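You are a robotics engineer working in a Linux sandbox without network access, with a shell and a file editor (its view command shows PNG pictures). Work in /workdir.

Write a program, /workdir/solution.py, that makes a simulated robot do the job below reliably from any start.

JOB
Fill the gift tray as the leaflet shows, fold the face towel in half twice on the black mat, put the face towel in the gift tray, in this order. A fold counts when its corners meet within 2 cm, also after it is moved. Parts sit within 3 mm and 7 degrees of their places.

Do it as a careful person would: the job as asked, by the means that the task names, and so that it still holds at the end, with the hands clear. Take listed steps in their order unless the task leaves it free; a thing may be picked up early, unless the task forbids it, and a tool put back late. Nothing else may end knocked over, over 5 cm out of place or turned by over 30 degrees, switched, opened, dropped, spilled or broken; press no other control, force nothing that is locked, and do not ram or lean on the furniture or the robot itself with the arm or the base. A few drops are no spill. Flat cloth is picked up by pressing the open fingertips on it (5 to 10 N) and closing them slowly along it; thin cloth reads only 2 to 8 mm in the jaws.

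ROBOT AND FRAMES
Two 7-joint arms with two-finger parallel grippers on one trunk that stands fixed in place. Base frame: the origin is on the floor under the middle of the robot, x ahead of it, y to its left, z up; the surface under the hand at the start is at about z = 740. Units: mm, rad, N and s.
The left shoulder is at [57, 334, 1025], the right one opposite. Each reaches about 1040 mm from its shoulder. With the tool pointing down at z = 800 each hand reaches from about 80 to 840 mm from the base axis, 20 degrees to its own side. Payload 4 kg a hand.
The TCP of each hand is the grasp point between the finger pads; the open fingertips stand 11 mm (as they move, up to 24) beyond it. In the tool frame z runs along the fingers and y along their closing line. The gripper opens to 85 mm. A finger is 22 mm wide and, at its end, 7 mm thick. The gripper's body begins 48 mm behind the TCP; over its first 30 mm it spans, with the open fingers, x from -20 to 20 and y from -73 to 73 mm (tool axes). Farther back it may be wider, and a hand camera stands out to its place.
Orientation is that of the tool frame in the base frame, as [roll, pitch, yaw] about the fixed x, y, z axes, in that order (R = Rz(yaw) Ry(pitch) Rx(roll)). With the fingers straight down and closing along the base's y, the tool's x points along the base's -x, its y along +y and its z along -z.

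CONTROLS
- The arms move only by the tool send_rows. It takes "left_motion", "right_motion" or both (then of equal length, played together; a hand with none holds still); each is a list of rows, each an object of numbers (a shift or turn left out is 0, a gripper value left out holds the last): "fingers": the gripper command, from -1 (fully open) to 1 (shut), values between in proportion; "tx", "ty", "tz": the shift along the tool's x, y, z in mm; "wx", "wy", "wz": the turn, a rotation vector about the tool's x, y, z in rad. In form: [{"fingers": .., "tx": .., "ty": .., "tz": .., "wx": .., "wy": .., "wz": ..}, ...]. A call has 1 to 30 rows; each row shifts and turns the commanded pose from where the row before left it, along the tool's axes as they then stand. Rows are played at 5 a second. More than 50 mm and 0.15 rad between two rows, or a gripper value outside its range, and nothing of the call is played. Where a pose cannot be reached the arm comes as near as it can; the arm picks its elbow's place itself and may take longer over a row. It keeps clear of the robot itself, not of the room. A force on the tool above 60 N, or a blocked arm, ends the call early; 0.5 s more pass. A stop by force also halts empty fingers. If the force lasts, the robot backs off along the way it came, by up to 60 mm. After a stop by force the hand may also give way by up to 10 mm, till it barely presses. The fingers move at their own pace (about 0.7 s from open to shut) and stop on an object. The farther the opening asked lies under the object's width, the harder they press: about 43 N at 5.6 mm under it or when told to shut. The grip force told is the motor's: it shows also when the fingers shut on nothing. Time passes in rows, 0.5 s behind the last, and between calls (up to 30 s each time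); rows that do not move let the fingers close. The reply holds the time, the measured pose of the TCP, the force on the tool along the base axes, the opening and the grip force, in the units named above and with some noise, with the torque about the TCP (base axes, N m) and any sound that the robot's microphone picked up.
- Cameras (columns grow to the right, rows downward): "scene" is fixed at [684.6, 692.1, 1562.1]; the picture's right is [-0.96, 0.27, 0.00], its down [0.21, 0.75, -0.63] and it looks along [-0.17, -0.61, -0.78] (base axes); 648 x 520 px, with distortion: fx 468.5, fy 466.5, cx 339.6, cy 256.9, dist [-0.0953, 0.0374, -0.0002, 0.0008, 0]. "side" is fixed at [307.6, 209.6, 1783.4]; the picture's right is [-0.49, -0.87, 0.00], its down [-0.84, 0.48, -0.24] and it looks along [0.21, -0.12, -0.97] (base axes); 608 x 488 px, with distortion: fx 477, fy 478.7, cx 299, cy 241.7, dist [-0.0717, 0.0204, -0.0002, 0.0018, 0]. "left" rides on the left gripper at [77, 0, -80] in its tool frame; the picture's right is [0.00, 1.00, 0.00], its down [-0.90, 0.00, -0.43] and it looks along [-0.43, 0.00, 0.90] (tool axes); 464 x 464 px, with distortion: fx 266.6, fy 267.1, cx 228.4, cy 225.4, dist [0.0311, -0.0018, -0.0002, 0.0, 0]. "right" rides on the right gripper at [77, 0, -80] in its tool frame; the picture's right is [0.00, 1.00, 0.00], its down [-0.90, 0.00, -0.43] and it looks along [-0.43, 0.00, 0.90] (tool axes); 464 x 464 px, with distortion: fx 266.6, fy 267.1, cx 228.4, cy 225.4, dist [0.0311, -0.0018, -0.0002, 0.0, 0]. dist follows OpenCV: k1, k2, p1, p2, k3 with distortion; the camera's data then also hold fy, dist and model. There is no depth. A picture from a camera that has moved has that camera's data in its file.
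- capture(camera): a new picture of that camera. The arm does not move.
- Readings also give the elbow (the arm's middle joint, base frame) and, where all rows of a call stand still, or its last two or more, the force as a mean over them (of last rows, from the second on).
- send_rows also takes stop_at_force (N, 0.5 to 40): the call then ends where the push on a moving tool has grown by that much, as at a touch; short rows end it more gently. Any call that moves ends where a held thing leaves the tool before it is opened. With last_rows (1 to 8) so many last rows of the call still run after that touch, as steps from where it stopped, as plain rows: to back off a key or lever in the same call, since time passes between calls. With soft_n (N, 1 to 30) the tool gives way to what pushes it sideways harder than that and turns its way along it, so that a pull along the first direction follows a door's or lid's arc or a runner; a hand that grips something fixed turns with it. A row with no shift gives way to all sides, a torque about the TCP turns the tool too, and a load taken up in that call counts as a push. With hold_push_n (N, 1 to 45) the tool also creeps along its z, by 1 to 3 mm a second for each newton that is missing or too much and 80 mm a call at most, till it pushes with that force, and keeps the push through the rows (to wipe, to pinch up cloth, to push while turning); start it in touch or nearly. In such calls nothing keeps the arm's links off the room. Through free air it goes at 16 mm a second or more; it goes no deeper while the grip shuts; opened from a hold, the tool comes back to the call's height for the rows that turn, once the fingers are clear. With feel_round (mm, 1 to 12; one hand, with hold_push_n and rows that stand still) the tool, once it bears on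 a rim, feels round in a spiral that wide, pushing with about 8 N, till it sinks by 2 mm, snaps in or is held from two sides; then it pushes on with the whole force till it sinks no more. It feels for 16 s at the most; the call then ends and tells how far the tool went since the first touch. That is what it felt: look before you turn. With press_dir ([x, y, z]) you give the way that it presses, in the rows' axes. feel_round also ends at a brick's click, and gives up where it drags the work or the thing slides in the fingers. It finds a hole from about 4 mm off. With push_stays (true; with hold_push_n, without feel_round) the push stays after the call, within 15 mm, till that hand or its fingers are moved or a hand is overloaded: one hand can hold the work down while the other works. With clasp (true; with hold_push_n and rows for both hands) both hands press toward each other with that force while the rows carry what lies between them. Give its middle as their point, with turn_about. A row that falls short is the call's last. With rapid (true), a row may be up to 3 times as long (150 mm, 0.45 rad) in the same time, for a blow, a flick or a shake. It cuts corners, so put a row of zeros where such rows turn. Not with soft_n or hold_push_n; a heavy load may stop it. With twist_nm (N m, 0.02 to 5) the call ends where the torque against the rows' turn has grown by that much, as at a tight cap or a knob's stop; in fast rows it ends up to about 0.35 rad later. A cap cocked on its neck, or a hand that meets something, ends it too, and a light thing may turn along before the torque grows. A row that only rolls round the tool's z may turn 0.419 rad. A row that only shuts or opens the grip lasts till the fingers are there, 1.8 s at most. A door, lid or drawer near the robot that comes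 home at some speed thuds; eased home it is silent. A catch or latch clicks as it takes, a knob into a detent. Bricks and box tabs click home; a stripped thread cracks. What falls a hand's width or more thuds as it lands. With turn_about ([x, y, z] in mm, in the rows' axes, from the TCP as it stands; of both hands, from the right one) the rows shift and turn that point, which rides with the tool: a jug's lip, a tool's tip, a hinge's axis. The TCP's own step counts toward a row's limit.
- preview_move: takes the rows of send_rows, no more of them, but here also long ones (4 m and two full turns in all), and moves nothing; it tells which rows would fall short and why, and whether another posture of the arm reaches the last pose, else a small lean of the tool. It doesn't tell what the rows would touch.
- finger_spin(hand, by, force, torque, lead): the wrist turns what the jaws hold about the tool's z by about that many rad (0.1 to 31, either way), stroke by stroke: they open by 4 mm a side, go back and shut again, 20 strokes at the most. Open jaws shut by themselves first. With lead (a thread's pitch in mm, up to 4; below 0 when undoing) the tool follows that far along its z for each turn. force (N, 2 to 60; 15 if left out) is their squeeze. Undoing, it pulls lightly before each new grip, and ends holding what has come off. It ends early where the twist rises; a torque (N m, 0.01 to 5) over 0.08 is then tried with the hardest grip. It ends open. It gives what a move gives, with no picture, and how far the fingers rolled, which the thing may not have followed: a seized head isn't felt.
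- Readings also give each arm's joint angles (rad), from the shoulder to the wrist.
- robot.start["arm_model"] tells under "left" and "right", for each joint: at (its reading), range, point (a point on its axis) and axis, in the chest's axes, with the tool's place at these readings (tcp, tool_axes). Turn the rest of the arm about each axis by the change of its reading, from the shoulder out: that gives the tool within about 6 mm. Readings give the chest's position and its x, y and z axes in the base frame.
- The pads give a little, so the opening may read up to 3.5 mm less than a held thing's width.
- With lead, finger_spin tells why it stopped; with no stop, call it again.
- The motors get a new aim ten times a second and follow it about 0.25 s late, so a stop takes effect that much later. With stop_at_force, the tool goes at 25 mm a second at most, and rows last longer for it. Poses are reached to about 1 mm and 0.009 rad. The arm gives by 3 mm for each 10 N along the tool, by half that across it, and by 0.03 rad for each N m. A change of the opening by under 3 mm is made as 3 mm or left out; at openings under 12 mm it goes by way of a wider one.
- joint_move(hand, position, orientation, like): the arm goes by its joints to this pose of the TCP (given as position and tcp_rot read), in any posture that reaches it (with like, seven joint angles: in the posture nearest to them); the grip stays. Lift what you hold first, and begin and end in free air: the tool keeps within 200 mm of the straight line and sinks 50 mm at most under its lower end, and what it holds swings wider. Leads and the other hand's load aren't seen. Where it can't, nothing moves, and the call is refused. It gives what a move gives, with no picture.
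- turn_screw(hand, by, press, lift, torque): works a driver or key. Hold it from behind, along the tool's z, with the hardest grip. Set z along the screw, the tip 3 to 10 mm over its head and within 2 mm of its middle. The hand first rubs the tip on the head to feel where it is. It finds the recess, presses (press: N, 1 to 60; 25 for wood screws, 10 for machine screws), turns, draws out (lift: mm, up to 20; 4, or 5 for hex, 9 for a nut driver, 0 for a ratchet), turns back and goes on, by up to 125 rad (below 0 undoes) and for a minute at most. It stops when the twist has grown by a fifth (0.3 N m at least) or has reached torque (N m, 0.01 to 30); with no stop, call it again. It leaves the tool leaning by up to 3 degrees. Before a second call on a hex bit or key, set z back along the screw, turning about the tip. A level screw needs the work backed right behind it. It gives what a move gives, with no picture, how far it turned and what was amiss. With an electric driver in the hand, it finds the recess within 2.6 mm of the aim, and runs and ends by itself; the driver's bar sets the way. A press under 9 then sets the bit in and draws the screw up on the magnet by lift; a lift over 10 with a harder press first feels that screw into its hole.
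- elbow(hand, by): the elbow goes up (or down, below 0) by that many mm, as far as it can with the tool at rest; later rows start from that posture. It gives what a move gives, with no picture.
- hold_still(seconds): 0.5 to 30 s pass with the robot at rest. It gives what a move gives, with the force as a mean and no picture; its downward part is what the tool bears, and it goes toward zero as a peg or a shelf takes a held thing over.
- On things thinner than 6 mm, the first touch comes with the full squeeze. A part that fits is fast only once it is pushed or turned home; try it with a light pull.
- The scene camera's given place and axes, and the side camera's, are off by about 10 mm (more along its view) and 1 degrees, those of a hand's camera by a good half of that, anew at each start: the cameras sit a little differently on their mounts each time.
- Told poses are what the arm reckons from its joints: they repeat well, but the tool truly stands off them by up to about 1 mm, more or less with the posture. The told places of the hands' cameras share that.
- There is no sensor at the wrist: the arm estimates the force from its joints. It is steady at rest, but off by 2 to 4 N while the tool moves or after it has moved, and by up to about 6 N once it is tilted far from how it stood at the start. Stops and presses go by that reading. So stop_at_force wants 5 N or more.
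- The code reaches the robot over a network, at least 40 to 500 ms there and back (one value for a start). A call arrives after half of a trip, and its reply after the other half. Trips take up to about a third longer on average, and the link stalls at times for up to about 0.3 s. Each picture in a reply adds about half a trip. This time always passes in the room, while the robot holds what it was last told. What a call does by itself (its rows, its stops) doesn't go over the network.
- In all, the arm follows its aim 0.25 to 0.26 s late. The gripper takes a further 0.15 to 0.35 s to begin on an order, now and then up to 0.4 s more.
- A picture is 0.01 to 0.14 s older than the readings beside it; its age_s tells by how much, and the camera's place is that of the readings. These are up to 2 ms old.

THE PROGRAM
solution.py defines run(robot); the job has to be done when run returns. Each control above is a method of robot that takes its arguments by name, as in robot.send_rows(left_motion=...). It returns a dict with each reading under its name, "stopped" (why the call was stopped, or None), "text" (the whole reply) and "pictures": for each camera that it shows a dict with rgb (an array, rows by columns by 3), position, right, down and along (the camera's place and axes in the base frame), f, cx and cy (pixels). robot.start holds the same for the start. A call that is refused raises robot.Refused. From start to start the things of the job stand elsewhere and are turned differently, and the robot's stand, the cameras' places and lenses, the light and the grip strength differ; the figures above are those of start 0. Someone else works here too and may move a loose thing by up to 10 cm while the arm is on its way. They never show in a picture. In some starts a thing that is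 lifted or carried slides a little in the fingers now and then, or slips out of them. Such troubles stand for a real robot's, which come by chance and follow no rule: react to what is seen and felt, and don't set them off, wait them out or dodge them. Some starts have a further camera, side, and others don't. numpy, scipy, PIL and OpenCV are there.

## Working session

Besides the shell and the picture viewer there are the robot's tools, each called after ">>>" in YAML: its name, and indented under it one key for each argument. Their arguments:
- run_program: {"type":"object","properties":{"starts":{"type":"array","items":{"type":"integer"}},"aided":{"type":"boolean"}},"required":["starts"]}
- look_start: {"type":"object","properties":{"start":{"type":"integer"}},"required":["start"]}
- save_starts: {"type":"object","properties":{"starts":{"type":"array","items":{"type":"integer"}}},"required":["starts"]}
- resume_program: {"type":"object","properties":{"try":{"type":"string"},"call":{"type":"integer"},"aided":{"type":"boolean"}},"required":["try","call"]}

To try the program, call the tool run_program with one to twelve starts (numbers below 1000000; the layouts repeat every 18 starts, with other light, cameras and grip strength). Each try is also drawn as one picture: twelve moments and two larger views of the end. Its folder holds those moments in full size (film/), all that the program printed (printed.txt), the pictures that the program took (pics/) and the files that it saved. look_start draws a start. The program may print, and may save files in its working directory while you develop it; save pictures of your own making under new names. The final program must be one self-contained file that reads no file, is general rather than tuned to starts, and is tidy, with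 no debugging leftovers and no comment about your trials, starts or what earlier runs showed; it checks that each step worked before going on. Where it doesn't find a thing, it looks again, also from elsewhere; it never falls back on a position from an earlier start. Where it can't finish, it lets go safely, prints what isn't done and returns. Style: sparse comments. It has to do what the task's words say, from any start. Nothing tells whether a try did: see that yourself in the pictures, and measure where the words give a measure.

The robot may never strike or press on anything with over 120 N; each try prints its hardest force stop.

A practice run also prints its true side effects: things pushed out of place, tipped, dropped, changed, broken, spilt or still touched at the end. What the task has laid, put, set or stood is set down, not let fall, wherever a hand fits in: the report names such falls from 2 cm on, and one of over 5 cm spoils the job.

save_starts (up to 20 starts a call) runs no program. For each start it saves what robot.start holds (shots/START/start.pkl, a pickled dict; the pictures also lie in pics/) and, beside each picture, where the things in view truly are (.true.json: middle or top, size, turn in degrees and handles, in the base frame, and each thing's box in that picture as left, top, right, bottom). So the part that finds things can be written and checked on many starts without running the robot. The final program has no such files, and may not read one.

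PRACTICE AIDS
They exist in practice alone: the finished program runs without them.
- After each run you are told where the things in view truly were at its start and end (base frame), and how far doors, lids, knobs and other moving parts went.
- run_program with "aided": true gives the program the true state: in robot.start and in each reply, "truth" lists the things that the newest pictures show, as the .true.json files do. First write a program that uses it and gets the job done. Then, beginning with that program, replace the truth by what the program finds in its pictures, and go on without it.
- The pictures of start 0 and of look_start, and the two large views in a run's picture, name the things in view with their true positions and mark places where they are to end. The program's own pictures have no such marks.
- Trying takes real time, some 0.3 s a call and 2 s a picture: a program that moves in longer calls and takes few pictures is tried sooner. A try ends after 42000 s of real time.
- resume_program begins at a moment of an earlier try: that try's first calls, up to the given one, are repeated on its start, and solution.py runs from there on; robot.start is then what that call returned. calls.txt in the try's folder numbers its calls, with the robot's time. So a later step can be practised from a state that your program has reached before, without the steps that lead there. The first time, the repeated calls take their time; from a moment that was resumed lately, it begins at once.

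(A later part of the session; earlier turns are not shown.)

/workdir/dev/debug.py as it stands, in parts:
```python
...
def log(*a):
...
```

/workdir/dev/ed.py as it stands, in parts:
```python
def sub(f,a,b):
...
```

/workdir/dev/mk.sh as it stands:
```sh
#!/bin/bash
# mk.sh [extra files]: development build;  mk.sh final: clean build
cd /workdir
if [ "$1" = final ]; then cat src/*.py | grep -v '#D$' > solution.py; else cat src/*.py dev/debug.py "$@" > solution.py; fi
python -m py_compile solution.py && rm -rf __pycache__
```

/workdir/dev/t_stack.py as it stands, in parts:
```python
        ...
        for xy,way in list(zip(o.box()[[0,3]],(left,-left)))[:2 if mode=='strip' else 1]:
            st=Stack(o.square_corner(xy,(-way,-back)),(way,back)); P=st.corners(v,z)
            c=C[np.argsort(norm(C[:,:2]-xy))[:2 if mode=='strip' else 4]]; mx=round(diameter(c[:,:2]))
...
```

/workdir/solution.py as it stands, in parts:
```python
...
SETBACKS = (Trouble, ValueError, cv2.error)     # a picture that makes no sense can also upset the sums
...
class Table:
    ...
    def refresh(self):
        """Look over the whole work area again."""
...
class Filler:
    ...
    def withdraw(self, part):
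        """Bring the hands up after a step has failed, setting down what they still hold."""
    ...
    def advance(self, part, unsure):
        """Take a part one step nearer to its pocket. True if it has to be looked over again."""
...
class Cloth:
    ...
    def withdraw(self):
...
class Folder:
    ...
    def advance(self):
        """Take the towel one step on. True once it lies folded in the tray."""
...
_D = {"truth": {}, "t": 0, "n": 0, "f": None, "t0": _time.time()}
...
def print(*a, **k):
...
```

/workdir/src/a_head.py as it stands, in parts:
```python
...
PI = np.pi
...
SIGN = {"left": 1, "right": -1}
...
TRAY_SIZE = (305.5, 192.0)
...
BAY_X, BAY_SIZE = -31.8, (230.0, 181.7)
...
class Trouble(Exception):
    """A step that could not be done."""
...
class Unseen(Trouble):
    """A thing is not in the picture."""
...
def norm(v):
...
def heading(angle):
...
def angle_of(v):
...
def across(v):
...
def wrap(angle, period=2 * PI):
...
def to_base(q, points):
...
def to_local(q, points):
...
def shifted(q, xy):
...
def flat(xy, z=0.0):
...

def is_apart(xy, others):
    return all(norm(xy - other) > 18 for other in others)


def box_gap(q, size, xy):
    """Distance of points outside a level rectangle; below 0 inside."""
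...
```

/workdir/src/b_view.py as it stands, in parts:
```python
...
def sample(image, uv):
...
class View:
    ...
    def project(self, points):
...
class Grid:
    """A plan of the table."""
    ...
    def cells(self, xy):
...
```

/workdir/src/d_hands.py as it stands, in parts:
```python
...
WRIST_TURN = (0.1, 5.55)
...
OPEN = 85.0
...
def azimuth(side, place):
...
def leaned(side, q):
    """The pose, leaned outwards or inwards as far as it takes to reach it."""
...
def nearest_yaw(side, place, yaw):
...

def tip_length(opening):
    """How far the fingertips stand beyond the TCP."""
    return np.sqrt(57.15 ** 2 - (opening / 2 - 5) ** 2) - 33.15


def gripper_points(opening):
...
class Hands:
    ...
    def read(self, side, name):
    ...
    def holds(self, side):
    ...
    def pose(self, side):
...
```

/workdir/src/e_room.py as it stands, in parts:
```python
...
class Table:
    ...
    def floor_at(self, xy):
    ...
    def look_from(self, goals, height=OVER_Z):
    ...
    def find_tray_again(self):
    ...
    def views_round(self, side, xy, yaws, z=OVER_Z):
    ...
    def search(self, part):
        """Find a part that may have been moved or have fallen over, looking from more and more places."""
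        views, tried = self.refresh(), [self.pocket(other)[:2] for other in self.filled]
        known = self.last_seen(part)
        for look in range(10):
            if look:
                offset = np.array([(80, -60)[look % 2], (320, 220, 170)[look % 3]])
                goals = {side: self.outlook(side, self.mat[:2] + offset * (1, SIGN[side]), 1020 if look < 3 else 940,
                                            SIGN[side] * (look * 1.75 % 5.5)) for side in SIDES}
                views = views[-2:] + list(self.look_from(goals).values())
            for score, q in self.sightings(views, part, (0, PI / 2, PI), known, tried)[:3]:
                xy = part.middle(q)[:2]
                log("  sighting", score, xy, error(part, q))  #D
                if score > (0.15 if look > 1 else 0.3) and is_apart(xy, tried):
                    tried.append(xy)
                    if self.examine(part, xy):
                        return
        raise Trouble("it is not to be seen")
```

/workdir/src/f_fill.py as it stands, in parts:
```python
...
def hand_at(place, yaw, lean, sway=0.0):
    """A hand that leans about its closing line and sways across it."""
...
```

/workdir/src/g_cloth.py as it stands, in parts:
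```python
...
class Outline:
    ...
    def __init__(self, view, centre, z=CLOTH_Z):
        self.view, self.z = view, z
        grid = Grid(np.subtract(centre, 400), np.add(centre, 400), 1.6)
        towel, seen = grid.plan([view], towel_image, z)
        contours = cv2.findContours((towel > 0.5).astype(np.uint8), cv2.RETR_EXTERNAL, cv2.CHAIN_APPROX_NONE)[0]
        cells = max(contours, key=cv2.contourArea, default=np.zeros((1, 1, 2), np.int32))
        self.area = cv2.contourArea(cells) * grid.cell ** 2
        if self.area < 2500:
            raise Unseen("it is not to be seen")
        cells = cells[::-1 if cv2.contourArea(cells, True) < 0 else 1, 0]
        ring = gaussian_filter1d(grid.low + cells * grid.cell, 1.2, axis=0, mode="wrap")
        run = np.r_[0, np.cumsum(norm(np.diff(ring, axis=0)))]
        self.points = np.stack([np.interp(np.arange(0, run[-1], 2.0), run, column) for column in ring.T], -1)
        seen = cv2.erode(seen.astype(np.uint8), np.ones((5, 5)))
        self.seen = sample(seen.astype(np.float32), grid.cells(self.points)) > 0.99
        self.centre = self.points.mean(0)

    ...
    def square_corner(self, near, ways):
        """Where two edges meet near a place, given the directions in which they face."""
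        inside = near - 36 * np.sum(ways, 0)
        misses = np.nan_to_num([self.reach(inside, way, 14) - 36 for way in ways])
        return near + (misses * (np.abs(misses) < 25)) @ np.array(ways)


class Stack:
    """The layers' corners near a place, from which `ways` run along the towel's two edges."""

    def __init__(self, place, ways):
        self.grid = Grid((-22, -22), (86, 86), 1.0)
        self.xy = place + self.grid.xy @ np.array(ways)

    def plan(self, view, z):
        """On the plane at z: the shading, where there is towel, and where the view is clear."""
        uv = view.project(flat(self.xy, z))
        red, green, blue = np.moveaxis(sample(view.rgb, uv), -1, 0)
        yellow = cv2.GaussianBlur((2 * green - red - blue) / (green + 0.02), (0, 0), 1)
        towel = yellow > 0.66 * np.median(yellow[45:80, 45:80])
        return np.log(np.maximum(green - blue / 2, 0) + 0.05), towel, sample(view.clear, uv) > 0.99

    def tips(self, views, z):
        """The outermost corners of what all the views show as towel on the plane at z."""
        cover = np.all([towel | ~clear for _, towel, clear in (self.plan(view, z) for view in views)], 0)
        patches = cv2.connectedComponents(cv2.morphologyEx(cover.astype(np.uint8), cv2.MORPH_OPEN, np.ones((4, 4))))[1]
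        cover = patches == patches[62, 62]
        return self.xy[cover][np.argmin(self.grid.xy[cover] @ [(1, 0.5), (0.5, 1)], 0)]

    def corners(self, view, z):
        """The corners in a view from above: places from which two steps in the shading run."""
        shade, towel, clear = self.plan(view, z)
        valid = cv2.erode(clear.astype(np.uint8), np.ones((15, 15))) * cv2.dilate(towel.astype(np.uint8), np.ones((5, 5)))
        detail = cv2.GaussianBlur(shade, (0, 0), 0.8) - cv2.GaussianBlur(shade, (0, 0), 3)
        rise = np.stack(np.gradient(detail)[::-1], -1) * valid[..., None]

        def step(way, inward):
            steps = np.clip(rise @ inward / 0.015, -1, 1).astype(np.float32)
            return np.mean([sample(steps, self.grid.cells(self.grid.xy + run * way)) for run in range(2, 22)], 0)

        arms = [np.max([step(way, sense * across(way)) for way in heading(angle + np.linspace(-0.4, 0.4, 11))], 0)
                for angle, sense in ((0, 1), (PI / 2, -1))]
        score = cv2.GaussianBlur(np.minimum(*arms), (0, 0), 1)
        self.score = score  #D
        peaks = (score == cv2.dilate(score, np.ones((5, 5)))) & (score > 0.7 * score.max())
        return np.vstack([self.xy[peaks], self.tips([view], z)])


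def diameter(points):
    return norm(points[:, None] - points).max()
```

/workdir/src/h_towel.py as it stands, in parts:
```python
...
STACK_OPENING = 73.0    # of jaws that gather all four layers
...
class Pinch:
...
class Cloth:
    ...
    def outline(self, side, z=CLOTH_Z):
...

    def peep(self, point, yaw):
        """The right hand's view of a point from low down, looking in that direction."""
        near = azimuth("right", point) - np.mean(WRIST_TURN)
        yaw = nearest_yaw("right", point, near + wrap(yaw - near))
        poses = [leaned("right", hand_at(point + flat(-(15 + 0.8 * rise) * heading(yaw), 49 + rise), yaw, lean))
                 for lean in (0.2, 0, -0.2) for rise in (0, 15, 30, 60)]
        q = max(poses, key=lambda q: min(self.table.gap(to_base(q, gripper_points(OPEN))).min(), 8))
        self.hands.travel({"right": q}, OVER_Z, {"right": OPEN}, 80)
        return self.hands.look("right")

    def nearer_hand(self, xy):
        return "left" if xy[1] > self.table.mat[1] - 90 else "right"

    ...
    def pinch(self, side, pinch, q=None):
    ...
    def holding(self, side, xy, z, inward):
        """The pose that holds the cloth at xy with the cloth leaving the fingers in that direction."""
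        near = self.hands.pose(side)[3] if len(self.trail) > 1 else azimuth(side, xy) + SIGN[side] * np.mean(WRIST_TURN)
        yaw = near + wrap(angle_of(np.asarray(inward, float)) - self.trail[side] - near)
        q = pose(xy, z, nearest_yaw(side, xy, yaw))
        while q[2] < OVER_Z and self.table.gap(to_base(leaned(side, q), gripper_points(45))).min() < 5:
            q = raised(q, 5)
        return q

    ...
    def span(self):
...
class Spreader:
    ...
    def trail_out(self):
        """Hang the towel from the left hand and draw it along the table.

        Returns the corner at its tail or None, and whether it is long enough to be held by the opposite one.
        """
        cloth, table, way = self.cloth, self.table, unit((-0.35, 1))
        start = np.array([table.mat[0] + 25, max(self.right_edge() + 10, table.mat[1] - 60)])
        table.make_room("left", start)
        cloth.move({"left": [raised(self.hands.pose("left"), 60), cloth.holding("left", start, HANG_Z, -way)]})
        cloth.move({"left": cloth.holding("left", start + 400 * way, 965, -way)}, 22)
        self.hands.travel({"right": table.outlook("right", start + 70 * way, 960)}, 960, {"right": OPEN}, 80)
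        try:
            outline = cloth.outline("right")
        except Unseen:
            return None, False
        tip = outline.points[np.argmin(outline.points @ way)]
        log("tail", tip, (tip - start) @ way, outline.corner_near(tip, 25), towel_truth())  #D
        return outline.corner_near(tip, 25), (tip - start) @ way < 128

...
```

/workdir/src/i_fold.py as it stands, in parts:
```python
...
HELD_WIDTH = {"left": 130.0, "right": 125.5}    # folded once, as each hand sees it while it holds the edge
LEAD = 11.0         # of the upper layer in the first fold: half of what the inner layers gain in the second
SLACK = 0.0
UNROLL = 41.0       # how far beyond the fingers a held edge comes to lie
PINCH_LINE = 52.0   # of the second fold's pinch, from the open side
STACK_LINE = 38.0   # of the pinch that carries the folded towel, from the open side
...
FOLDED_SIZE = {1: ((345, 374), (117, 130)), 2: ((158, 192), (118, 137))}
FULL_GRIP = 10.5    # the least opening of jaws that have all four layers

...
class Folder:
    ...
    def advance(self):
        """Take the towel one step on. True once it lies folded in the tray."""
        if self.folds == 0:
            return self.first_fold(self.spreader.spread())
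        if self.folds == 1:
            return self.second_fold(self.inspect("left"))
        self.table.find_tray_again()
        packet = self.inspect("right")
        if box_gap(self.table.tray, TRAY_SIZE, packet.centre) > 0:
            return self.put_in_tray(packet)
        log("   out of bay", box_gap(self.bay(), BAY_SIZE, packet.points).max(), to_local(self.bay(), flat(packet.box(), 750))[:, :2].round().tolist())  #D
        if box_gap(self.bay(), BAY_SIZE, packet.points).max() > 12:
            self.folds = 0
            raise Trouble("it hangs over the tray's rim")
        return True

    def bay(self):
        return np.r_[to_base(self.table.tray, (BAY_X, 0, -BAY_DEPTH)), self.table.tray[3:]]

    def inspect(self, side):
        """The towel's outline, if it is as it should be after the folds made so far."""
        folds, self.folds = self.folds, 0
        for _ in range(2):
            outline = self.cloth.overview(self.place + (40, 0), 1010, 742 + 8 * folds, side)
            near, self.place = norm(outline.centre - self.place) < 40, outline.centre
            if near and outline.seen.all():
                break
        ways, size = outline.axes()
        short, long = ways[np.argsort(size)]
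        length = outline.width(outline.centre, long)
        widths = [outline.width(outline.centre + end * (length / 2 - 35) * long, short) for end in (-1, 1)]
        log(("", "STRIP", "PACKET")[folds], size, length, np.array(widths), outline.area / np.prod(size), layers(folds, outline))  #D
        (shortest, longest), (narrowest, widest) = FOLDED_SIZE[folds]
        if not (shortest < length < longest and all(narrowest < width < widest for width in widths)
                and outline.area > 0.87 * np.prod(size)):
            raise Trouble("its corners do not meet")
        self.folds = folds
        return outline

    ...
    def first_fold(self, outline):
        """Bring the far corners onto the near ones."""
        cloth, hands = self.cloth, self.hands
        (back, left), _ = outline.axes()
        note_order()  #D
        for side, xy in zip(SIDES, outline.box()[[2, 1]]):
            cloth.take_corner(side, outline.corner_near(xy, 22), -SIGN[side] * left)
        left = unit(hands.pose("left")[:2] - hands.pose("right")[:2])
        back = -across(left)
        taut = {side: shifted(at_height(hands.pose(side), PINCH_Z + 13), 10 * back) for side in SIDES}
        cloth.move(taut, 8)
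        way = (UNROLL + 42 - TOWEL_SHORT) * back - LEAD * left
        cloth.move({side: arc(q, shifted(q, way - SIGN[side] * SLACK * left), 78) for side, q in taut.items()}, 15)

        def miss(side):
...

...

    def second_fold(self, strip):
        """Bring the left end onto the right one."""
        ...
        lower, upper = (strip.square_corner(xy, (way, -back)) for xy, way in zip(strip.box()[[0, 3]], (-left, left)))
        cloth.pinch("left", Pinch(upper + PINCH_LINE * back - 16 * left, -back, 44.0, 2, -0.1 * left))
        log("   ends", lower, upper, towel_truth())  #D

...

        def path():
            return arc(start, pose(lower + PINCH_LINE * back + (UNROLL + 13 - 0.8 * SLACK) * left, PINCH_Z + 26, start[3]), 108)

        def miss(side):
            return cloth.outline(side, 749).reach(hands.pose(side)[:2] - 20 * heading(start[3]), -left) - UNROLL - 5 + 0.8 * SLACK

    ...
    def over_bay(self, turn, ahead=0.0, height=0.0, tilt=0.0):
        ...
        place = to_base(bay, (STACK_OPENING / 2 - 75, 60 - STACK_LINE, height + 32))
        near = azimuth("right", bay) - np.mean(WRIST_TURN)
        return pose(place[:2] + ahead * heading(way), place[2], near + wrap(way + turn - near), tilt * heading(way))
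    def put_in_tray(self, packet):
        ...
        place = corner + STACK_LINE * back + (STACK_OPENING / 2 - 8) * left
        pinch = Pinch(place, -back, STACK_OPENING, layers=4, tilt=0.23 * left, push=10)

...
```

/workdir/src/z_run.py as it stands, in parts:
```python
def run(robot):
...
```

View /workdir/view/a.png

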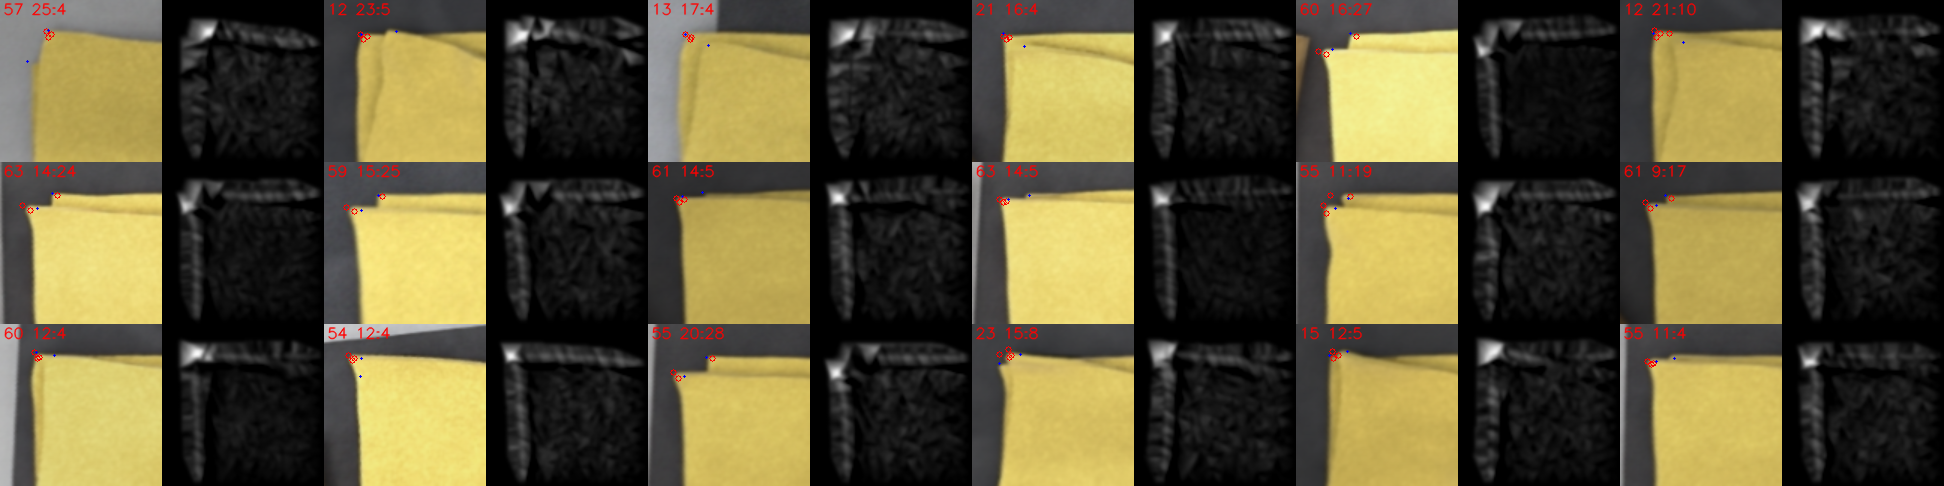

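```bash
cd /workdir; grep -n "def hand_at" -A6 src/*.py; cat > /tmp/e.py <<'E'
exec(open('/workdir/dev/ed.py').read())
sub('g_cloth.py','''        return near + (misses * (np.abs(misses) < 25)) @ np.array(ways)
''','''        return near + (misses * (np.abs(misses) < 25)) @ np.array(ways)

    def stack(self, *ways):
        """The corner from which the edges run in about those directions."""
        axes, box = self.axes()[0], self.box()
        ways = np.array([max([*axes, *-axes], key=np.asarray(way).dot) for way in ways])
        return Stack(self.square_corner(box[np.argmin(box @ ways.sum(0))], -ways), ways)
''')
span('g_cloth.py','class Stack:',None,'''class Stack:
    """The layers' corners near a place, from which `ways` run along the towel's end and its open side."""

    def __init__(self, place, ways):
        self.place, self.ways, self.grid = place, ways, Grid((-22, -22), (86, 86), 1.0)
        self.xy = place + self.grid.xy @ ways

    def plan(self, view, z):
        """On the plane at z: the shading, where towel is seen, and where the view is clear."""
        uv = view.project(flat(self.xy, z))
        red, green, blue = np.moveaxis(sample(view.rgb, uv), -1, 0)
        clear = sample(view.clear, uv) > 0.99
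        yellow = cv2.GaussianBlur((2 * green - red - blue) / (green + 0.02), (0, 0), 1)
        towel = clear & (yellow > 0.66 * np.median(yellow[clear & (self.grid.xy.min(-1) > 15)]))
        return np.log(np.maximum(green - blue / 2, 0) + 0.05), towel.astype(np.uint8), clear.astype(np.uint8)

    def tips(self, views, z):
        """The outermost corners of what all the views show as towel on the plane at z."""
        _, towel, clear = np.sum([self.plan(view, z) for view in views], 0)
        cover = cv2.morphologyEx((towel >= np.maximum(clear, 1)).astype(np.uint8), cv2.MORPH_OPEN, np.ones((3, 3)))
        patches = cv2.connectedComponents(cover)[1]
        cover = patches == np.bincount(patches[cover > 0]).argmax()
        return self.xy[cover][np.argmin(self.grid.xy[cover] @ [(1, 0.5), (0.5, 1)], 0)]

    def corners(self, view, z):
        """The corners in a view from above: places from which two steps in the shading run."""
        shade, towel, clear = self.plan(view, z)
        valid = cv2.erode(clear, np.ones((15, 15))) * cv2.dilate(towel, np.ones((5, 5)))
        detail = cv2.GaussianBlur(shade, (0, 0), 0.8) - cv2.GaussianBlur(shade, (0, 0), 3)
        rise = np.stack(np.gradient(detail)[::-1], -1) * valid[..., None]

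        def step(way, inward):
            steps = np.clip(rise @ inward / 0.015, -1, 1).astype(np.float32)
            return np.mean([sample(steps, self.grid.cells(self.grid.xy + run * way)) for run in range(2, 22)], 0)

        arms = [np.max([step(way, sense * across(way)) for way in heading(angle + np.linspace(-0.4, 0.4, 11))], 0)
                for angle, sense in ((0, 1), (PI / 2, -1))]
        score = cv2.GaussianBlur(np.minimum(*arms), (0, 0), 1)
        self.score = score  #D
        peaks = (score == cv2.dilate(score, np.ones((5, 5)))) & (score > 0.7 * score.max())
        return np.vstack([self.xy[peaks], self.tips([view], z)])
''')
sub('a_head.py','''def is_apart(''','''def diameter_of(points):
    return norm(points[:, None] - points).max()


def is_apart(''')
sub('d_hands.py','''def tip_length(''','''def easy_yaw(side, place, yaw):
    """The yaw equal to this one that is nearest to the middle of the wrist's range."""
    middle = azimuth(side, place) + SIGN[side] * np.mean(WRIST_TURN)
    return middle + wrap(yaw - middle)


def tip_length(''')
sub('e_room.py','''                        return
        raise Trouble("it is not to be seen")''','''                        return
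        raise Unseen("it is not to be seen")''')
span('h_towel.py','    def peep(','    def nearer_hand','''    def peep(self, side, point, way):
        """A view of a point from low down, looking that way."""
        yaw = nearest_yaw(side, point, easy_yaw(side, point, angle_of(way)))
        poses = [leaned(side, hand_at(point + flat(-(15 + 0.8 * rise) * heading(yaw), 49 + rise), yaw, lean))
                 for lean in (0.2, 0, -0.2) for rise in (0, 15, 30, 60)]
        q = max(poses, key=lambda q: min(self.table.gap(to_base(q, gripper_points(OPEN))).min(), 8))
        return self.table.look_from({side: q})[side]

    def corner_gap(self, side, stack, layers, from_the_sides=False):
        """How far apart the corners of a stack are. The lowest may only show from the sides."""
        table, floor = self.table, self.table.floor_at(stack.place + 30 * stack.ways.sum(0))
        yaw = nearest_yaw(side, stack.place, easy_yaw(side, stack.place, angle_of(stack.ways[1])))
        view, = table.views_round(side, stack.place + 6 * stack.ways[0] + 138 * heading(yaw), [yaw], 875)
        corners = [stack.corners(view, floor + 4.5 * layers)]
        if from_the_sides:
            views = [self.peep(side, flat(stack.place + 25 * other, floor + 10), way)
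                     for way, other in permutations(stack.ways[::-1])]
            corners.append(stack.tips(views, floor + 4))
        log("STACK", layers, json.dumps([stack.place.tolist(), stack.ways.tolist(), float(floor), len(corners)]), "est", diameter_of(np.vstack(corners)))  #D
        return diameter_of(np.vstack(corners))

''')
sub('h_towel.py','''        near = self.hands.pose(side)[3] if len(self.trail) > 1 else azimuth(side, xy) + SIGN[side] * np.mean(WRIST_TURN)
        yaw = near + wrap(angle_of(np.asarray(inward, float)) - self.trail[side] - near)
''','''        now, yaw = self.hands.pose(side)[3], angle_of(np.asarray(inward, float)) - self.trail[side]
        yaw = now + wrap(yaw - now) if len(self.trail) > 1 else easy_yaw(side, xy, yaw)
''')
sub('i_fold.py','''LEAD = 11.0         # of the upper layer in the first fold: half of what the inner layers gain in the second
SLACK = 0.0
''','''LEAD = 9.0          # of the upper layer in the first fold: half of what the inner layers gain in the second
''')
sub('i_fold.py','shifted(q, way - SIGN[side] * SLACK * left)','shifted(q, way)')
sub('i_fold.py','(UNROLL + 13 - 0.8 * SLACK)','(UNROLL + 12)')
sub('i_fold.py',' - UNROLL - 5 + 0.8 * SLACK',' - UNROLL - 4')
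sub('i_fold.py','''FULL_GRIP = 10.5 ''','''CORNER_GAP = 19.0   # at most, between corners that meet
FULL_GRIP = 10.5 ''')
sub('i_fold.py','''None, False

''','''None, False
        self.margin = 4.0   # kept at first for what the pictures do not show

''')
span('i_fold.py','''        if self.folds == 1:
            return self.second''','    def bay(self)','''        if self.folds == 1:
            strip = self.inspect("left")
            ends = [strip.stack((0, sense), (1, 0)) for sense in (1, -1)]
            self.expect(all(self.cloth.corner_gap("left", end, 2) < CORNER_GAP for end in ends))
            return self.second_fold(*ends)
        self.table.find_tray_again()
        packet, bay = self.inspect("right"), self.bay()
        if box_gap(self.table.tray, TRAY_SIZE, packet.centre) > 0:
            stack = packet.stack((0, 1), (1, 0))
            self.expect(self.cloth.corner_gap("right", stack, 4) < CORNER_GAP)
            return self.put_in_tray(stack)
        log("   out of bay", box_gap(self.bay(), BAY_SIZE, packet.points).max(), to_local(self.bay(), flat(packet.box(), 750))[:, :2].round().tolist())  #D
        self.expect(box_gap(bay, BAY_SIZE, packet.points).max() < 12, "it hangs over the tray's rim")
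        gap = self.cloth.corner_gap("right", packet.stack(heading(bay[3]), heading(bay[3] - PI / 2)), 4, True)
        margin, self.margin = self.margin, 0.75 * self.margin
        self.expect(gap < CORNER_GAP - margin)
        return True

    def expect(self, condition, complaint="its corners do not meet"):
        """The folding starts anew unless the condition holds."""
        if not condition:
            self.folds = 0
            raise Trouble(complaint)

''')
span('i_fold.py','''        if not (shortest < length''','''        self.folds = folds''','''        self.expect(shortest < length < longest and all(narrowest < width < widest for width in widths)
                    and outline.area > 0.87 * np.prod(size))
''')
span('i_fold.py','''    def second_fold(''','''        cloth.pinch("left", Pinch(upper''','''    def second_fold(self, right_end, left_end):
        """Bring the left end onto the right one."""
        cloth, hands = self.cloth, self.hands
        lower, upper, (left, back) = right_end.place, left_end.place, right_end.ways
''')
span('i_fold.py','''        near = azimuth("right", bay)''','''        pinch = Pinch(place, -back''','''        return pose(place[:2] + ahead * heading(way), place[2], easy_yaw("right", bay, way + turn), tilt * heading(way))

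    def put_in_tray(self, stack):
        """Take the towel by its four corners and lay it in the bay, the closed end towards the gifts."""
        cloth, hands, table = self.cloth, self.hands, self.table
        left, back = stack.ways
        place = stack.place + STACK_LINE * back + (STACK_OPENING / 2 - 8) * left
''')
E
python /tmp/e.py; sed -i 's/diameter(/diameter_of(/g; s/,(way,back)); P/,np.array([way,back])); P/' dev/t_stack.py; python dev/t_stack.py tray 038; python dev/t_stack.py tray 041; grep -n "Unseen" src/f_fill.py; cat dev/t_mock.py | head -70
```

```text
src/f_fill.py:16:def hand_at(place, yaw, lean, sway=0.0):
src/f_fill.py-17-    """A hand that leans about its closing line and sways across it."""
src/f_fill.py-18-    return np.r_[place, yaw, lean * heading(yaw) + sway * across(heading(yaw))]
src/f_fill.py-19-
src/f_fill.py-20-
src/f_fill.py-21-def turned(hand, by, swing=0.0):
src/f_fill.py-22-    ahead = heading(hand[3])
35:14 24:11 23:24 22:22 22:22 21:18 20:15 20:19 18:20 18:20 18:13 17:17 17:16 16:16 16:16 16:17 15:14 13:8 13:9 12:13 12:12 12:12 11:13 11:7 10:12 10:9 10:5 10:10 9:8 8:7 8:8
99:6 22:20 22:28 21:18 21:24 20:22 18:21 18:17 17:13 16:20 16:17 15:11 14:31 12:19 11:10 9:7 5:3
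51:                patience, unsure = patience - (8 if isinstance(trouble, Unseen) else 1), True
# kinematic dry run of the fold code with a drawn towel
exec(open('/workdir/dev/lab.py').read())
log_call=lambda *a:None; log_capture=lambda *a:None; towel_truth=lambda *a:""
class Fake(Hands):
    def __init__(s):
        s.q={"left":pose((450,300),1050),"right":pose((450,-300),1050,-0.3)}; s.w={k:85. for k in SIDES}; s.mount={k:np.zeros(6) for k in SIDES}; s.box=None
    def pose(s,side): return s.q[side].copy()
    def width(s,side): return s.w[side]
    def read(s,side,name): return np.array(20.)
    def play(s,paths,widths=None,slack=15,**o):
        for side,p in paths.items():
            rows=s.rows(side,p,(widths or {}).get(side))
            for r in rows: assert norm([r['tx'],r['ty'],r['tz']])<50 and norm([r['wx'],r['wy'],r['wz']])<0.15
            for q in p:
                roll=SIGN[side]*(q[3]-azimuth(side,q))
                if not -0.2<roll<5.8: print('ROLL',side,roll)
            s.q[side]=p[-1]
            if 'fingers' in rows[-1]: s.w[side]=max((1-rows[-1]['fingers'])*42.5,5)
        return 'stop_at_force' in o
    def look(s,side):
        q=s.q[side]; R=turn_of(q)@TOOL_AXES
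        p=dict(position=q[:3]+R@[77,0,-80],right=R@[0,1,0],down=R@[-.9026,0,-.4305],along=R@[-.4305,0,.9026],f=266.,cx=230.,cy=230.,rgb=np.full((464,464,3),90,np.uint8))
        v=View(p,np.zeros(6),85); c,size=s.box
        cv2.fillConvexPoly(p['rgb'],cv2.convexHull(v.project(to_base(c,flat(rectangle(size,inset=0)[0]))).round().astype(np.int32)),(220,205,90))
        return View(p,s.mount[side],s.w[side])
Table.find_tray_again=lambda s:None; Table.follow_tray=lambda *a,**k:True
for yaw in np.arange(-3,3.2,1.0):
    h=Fake(); t=Table(h); t.mat=pose((500,50),742); t.tray=pose((520,-300),770,yaw); t.filled=list(PARTS); t.places={p:t.pocket(p) for p in PARTS}
    f=Folder(t); f.folds,f.place=1,np.array([440.,80]); h.box=(pose((440,80),750),(128,360))
    f.advance(); h.box=(pose((440,10),758),(128,186)); f.advance(); f.advance()
    h.box=(pose(f.bay(),758,yaw),(186,128)); print(yaw,f.advance(),h.q['right'])
```

```bash
cd /workdir; sed -i 's/s.box=None/s.box=None; s.cramped=set()/' dev/t_mock.py; python dev/t_mock.py 2>&1 | tail -12 | cut -c1-200; cat > dev/x_cycle.py <<'E'

CYCLES, CAP = 5, 1150


def _finish(self):
    self.table.refresh()
    self.table.cloth = np.zeros((0, 2))
    t0, cycle = _D["t"], 0
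    while cycle < CYCLES and (_D["t"] < t0 + CAP or self.folds) and _D["t"] < min(t0 + CAP + 300, 2300):
        try:
            self.margin = 4.0
            if self.advance():
                log("DONE variant")
                cycle, self.folds = cycle + 1, 0
        except SETBACKS as trouble:
            print("face towel:", repr(trouble) if not isinstance(trouble, Trouble) else trouble)
            self.cloth.withdraw()


Folder.finish = _finish
E
dev/mk.sh dev/x_cycle.py; grep -n "^import json\|^import.*json" solution.py; python -m pyflakes solution.py 2>/dev/null | head
```

```text
   0.0 STACK 4 [[377.49113746788623, -83.32364393994597], [[0.0, 0.9999999999999947], [0.9999999999999921, 0.0]], 742.0, 1] est 2.24
   0.0    pinch right [415.49 -59.88 754.5 ] [0.   0.23] 754.5 w 5 20.0 gap 45.55
   0.0    pinched 
   0.0    lifted 5
   0.0    hanging 5 
   0.0    laid [  0.     0.   -12.     0.    -0.05   0.01] 5 
   0.0    pressed [ 586.49 -331.7   765.     -4.94   -0.05    0.01] 5 20.0
   0.0 overview 23898.88 [[450, -355], [636, -381], [654, -253], [468, -227]] [<468,-228 @-52 f0.7>, <451,-354 @37 f0.7>, <635,-381 @127 f0.8>, <652,-254 @-143 f1.2>] 
   0.0 PACKET [187.87 129.5 ] 186.87 [128.07 128.77] 0.98 
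   0.0    out of bay -20.83 [[94.0, 64.0], [-94.0, 64.0], [-94.0, -65.0], [94.0, -65.0]]
   0.0 STACK 4 [[634.827736976238, -381.18127598703944], [[-0.9898299612257182, 0.14225557233332745], [0.14225520965428884, 0.9898300133488572]], 745.0, 2] est 10.3
3.0 True [ 653.23 -358.57  804.     -3.28    0.2    -0.03]
2230:import time as _time, json as _json
```

```bash
cd /workdir; sed -i 's/log("STACK", layers, json.dumps/log("STACK", layers, _json.dumps/' src/h_towel.py; python dev/t_mock.py 2>&1 | grep -E "ROLL|True|Error" | cut -c1-100; dev/mk.sh dev/x_cycle.py
```

```text
-3.0 True [ 664.27 -319.47  804.     -3.      0.2     0.03]
-2.0 True [ 614.7  -189.2   804.     -2.     -0.08   -0.18]
-1.0 True [ 477.43 -160.69  804.     -1.      0.11   -0.17]
0.0 True [ 380.39 -261.03  804.      0.      0.2     0.  ]
1.0 True [ 411.27 -396.43  804.     -5.28    0.11    0.17]
2.0 True [ 562.82 -487.33  864.     -4.28   -0.08    0.18]
3.0 True [ 653.23 -358.57  804.     -3.28    0.2    -0.03]
```

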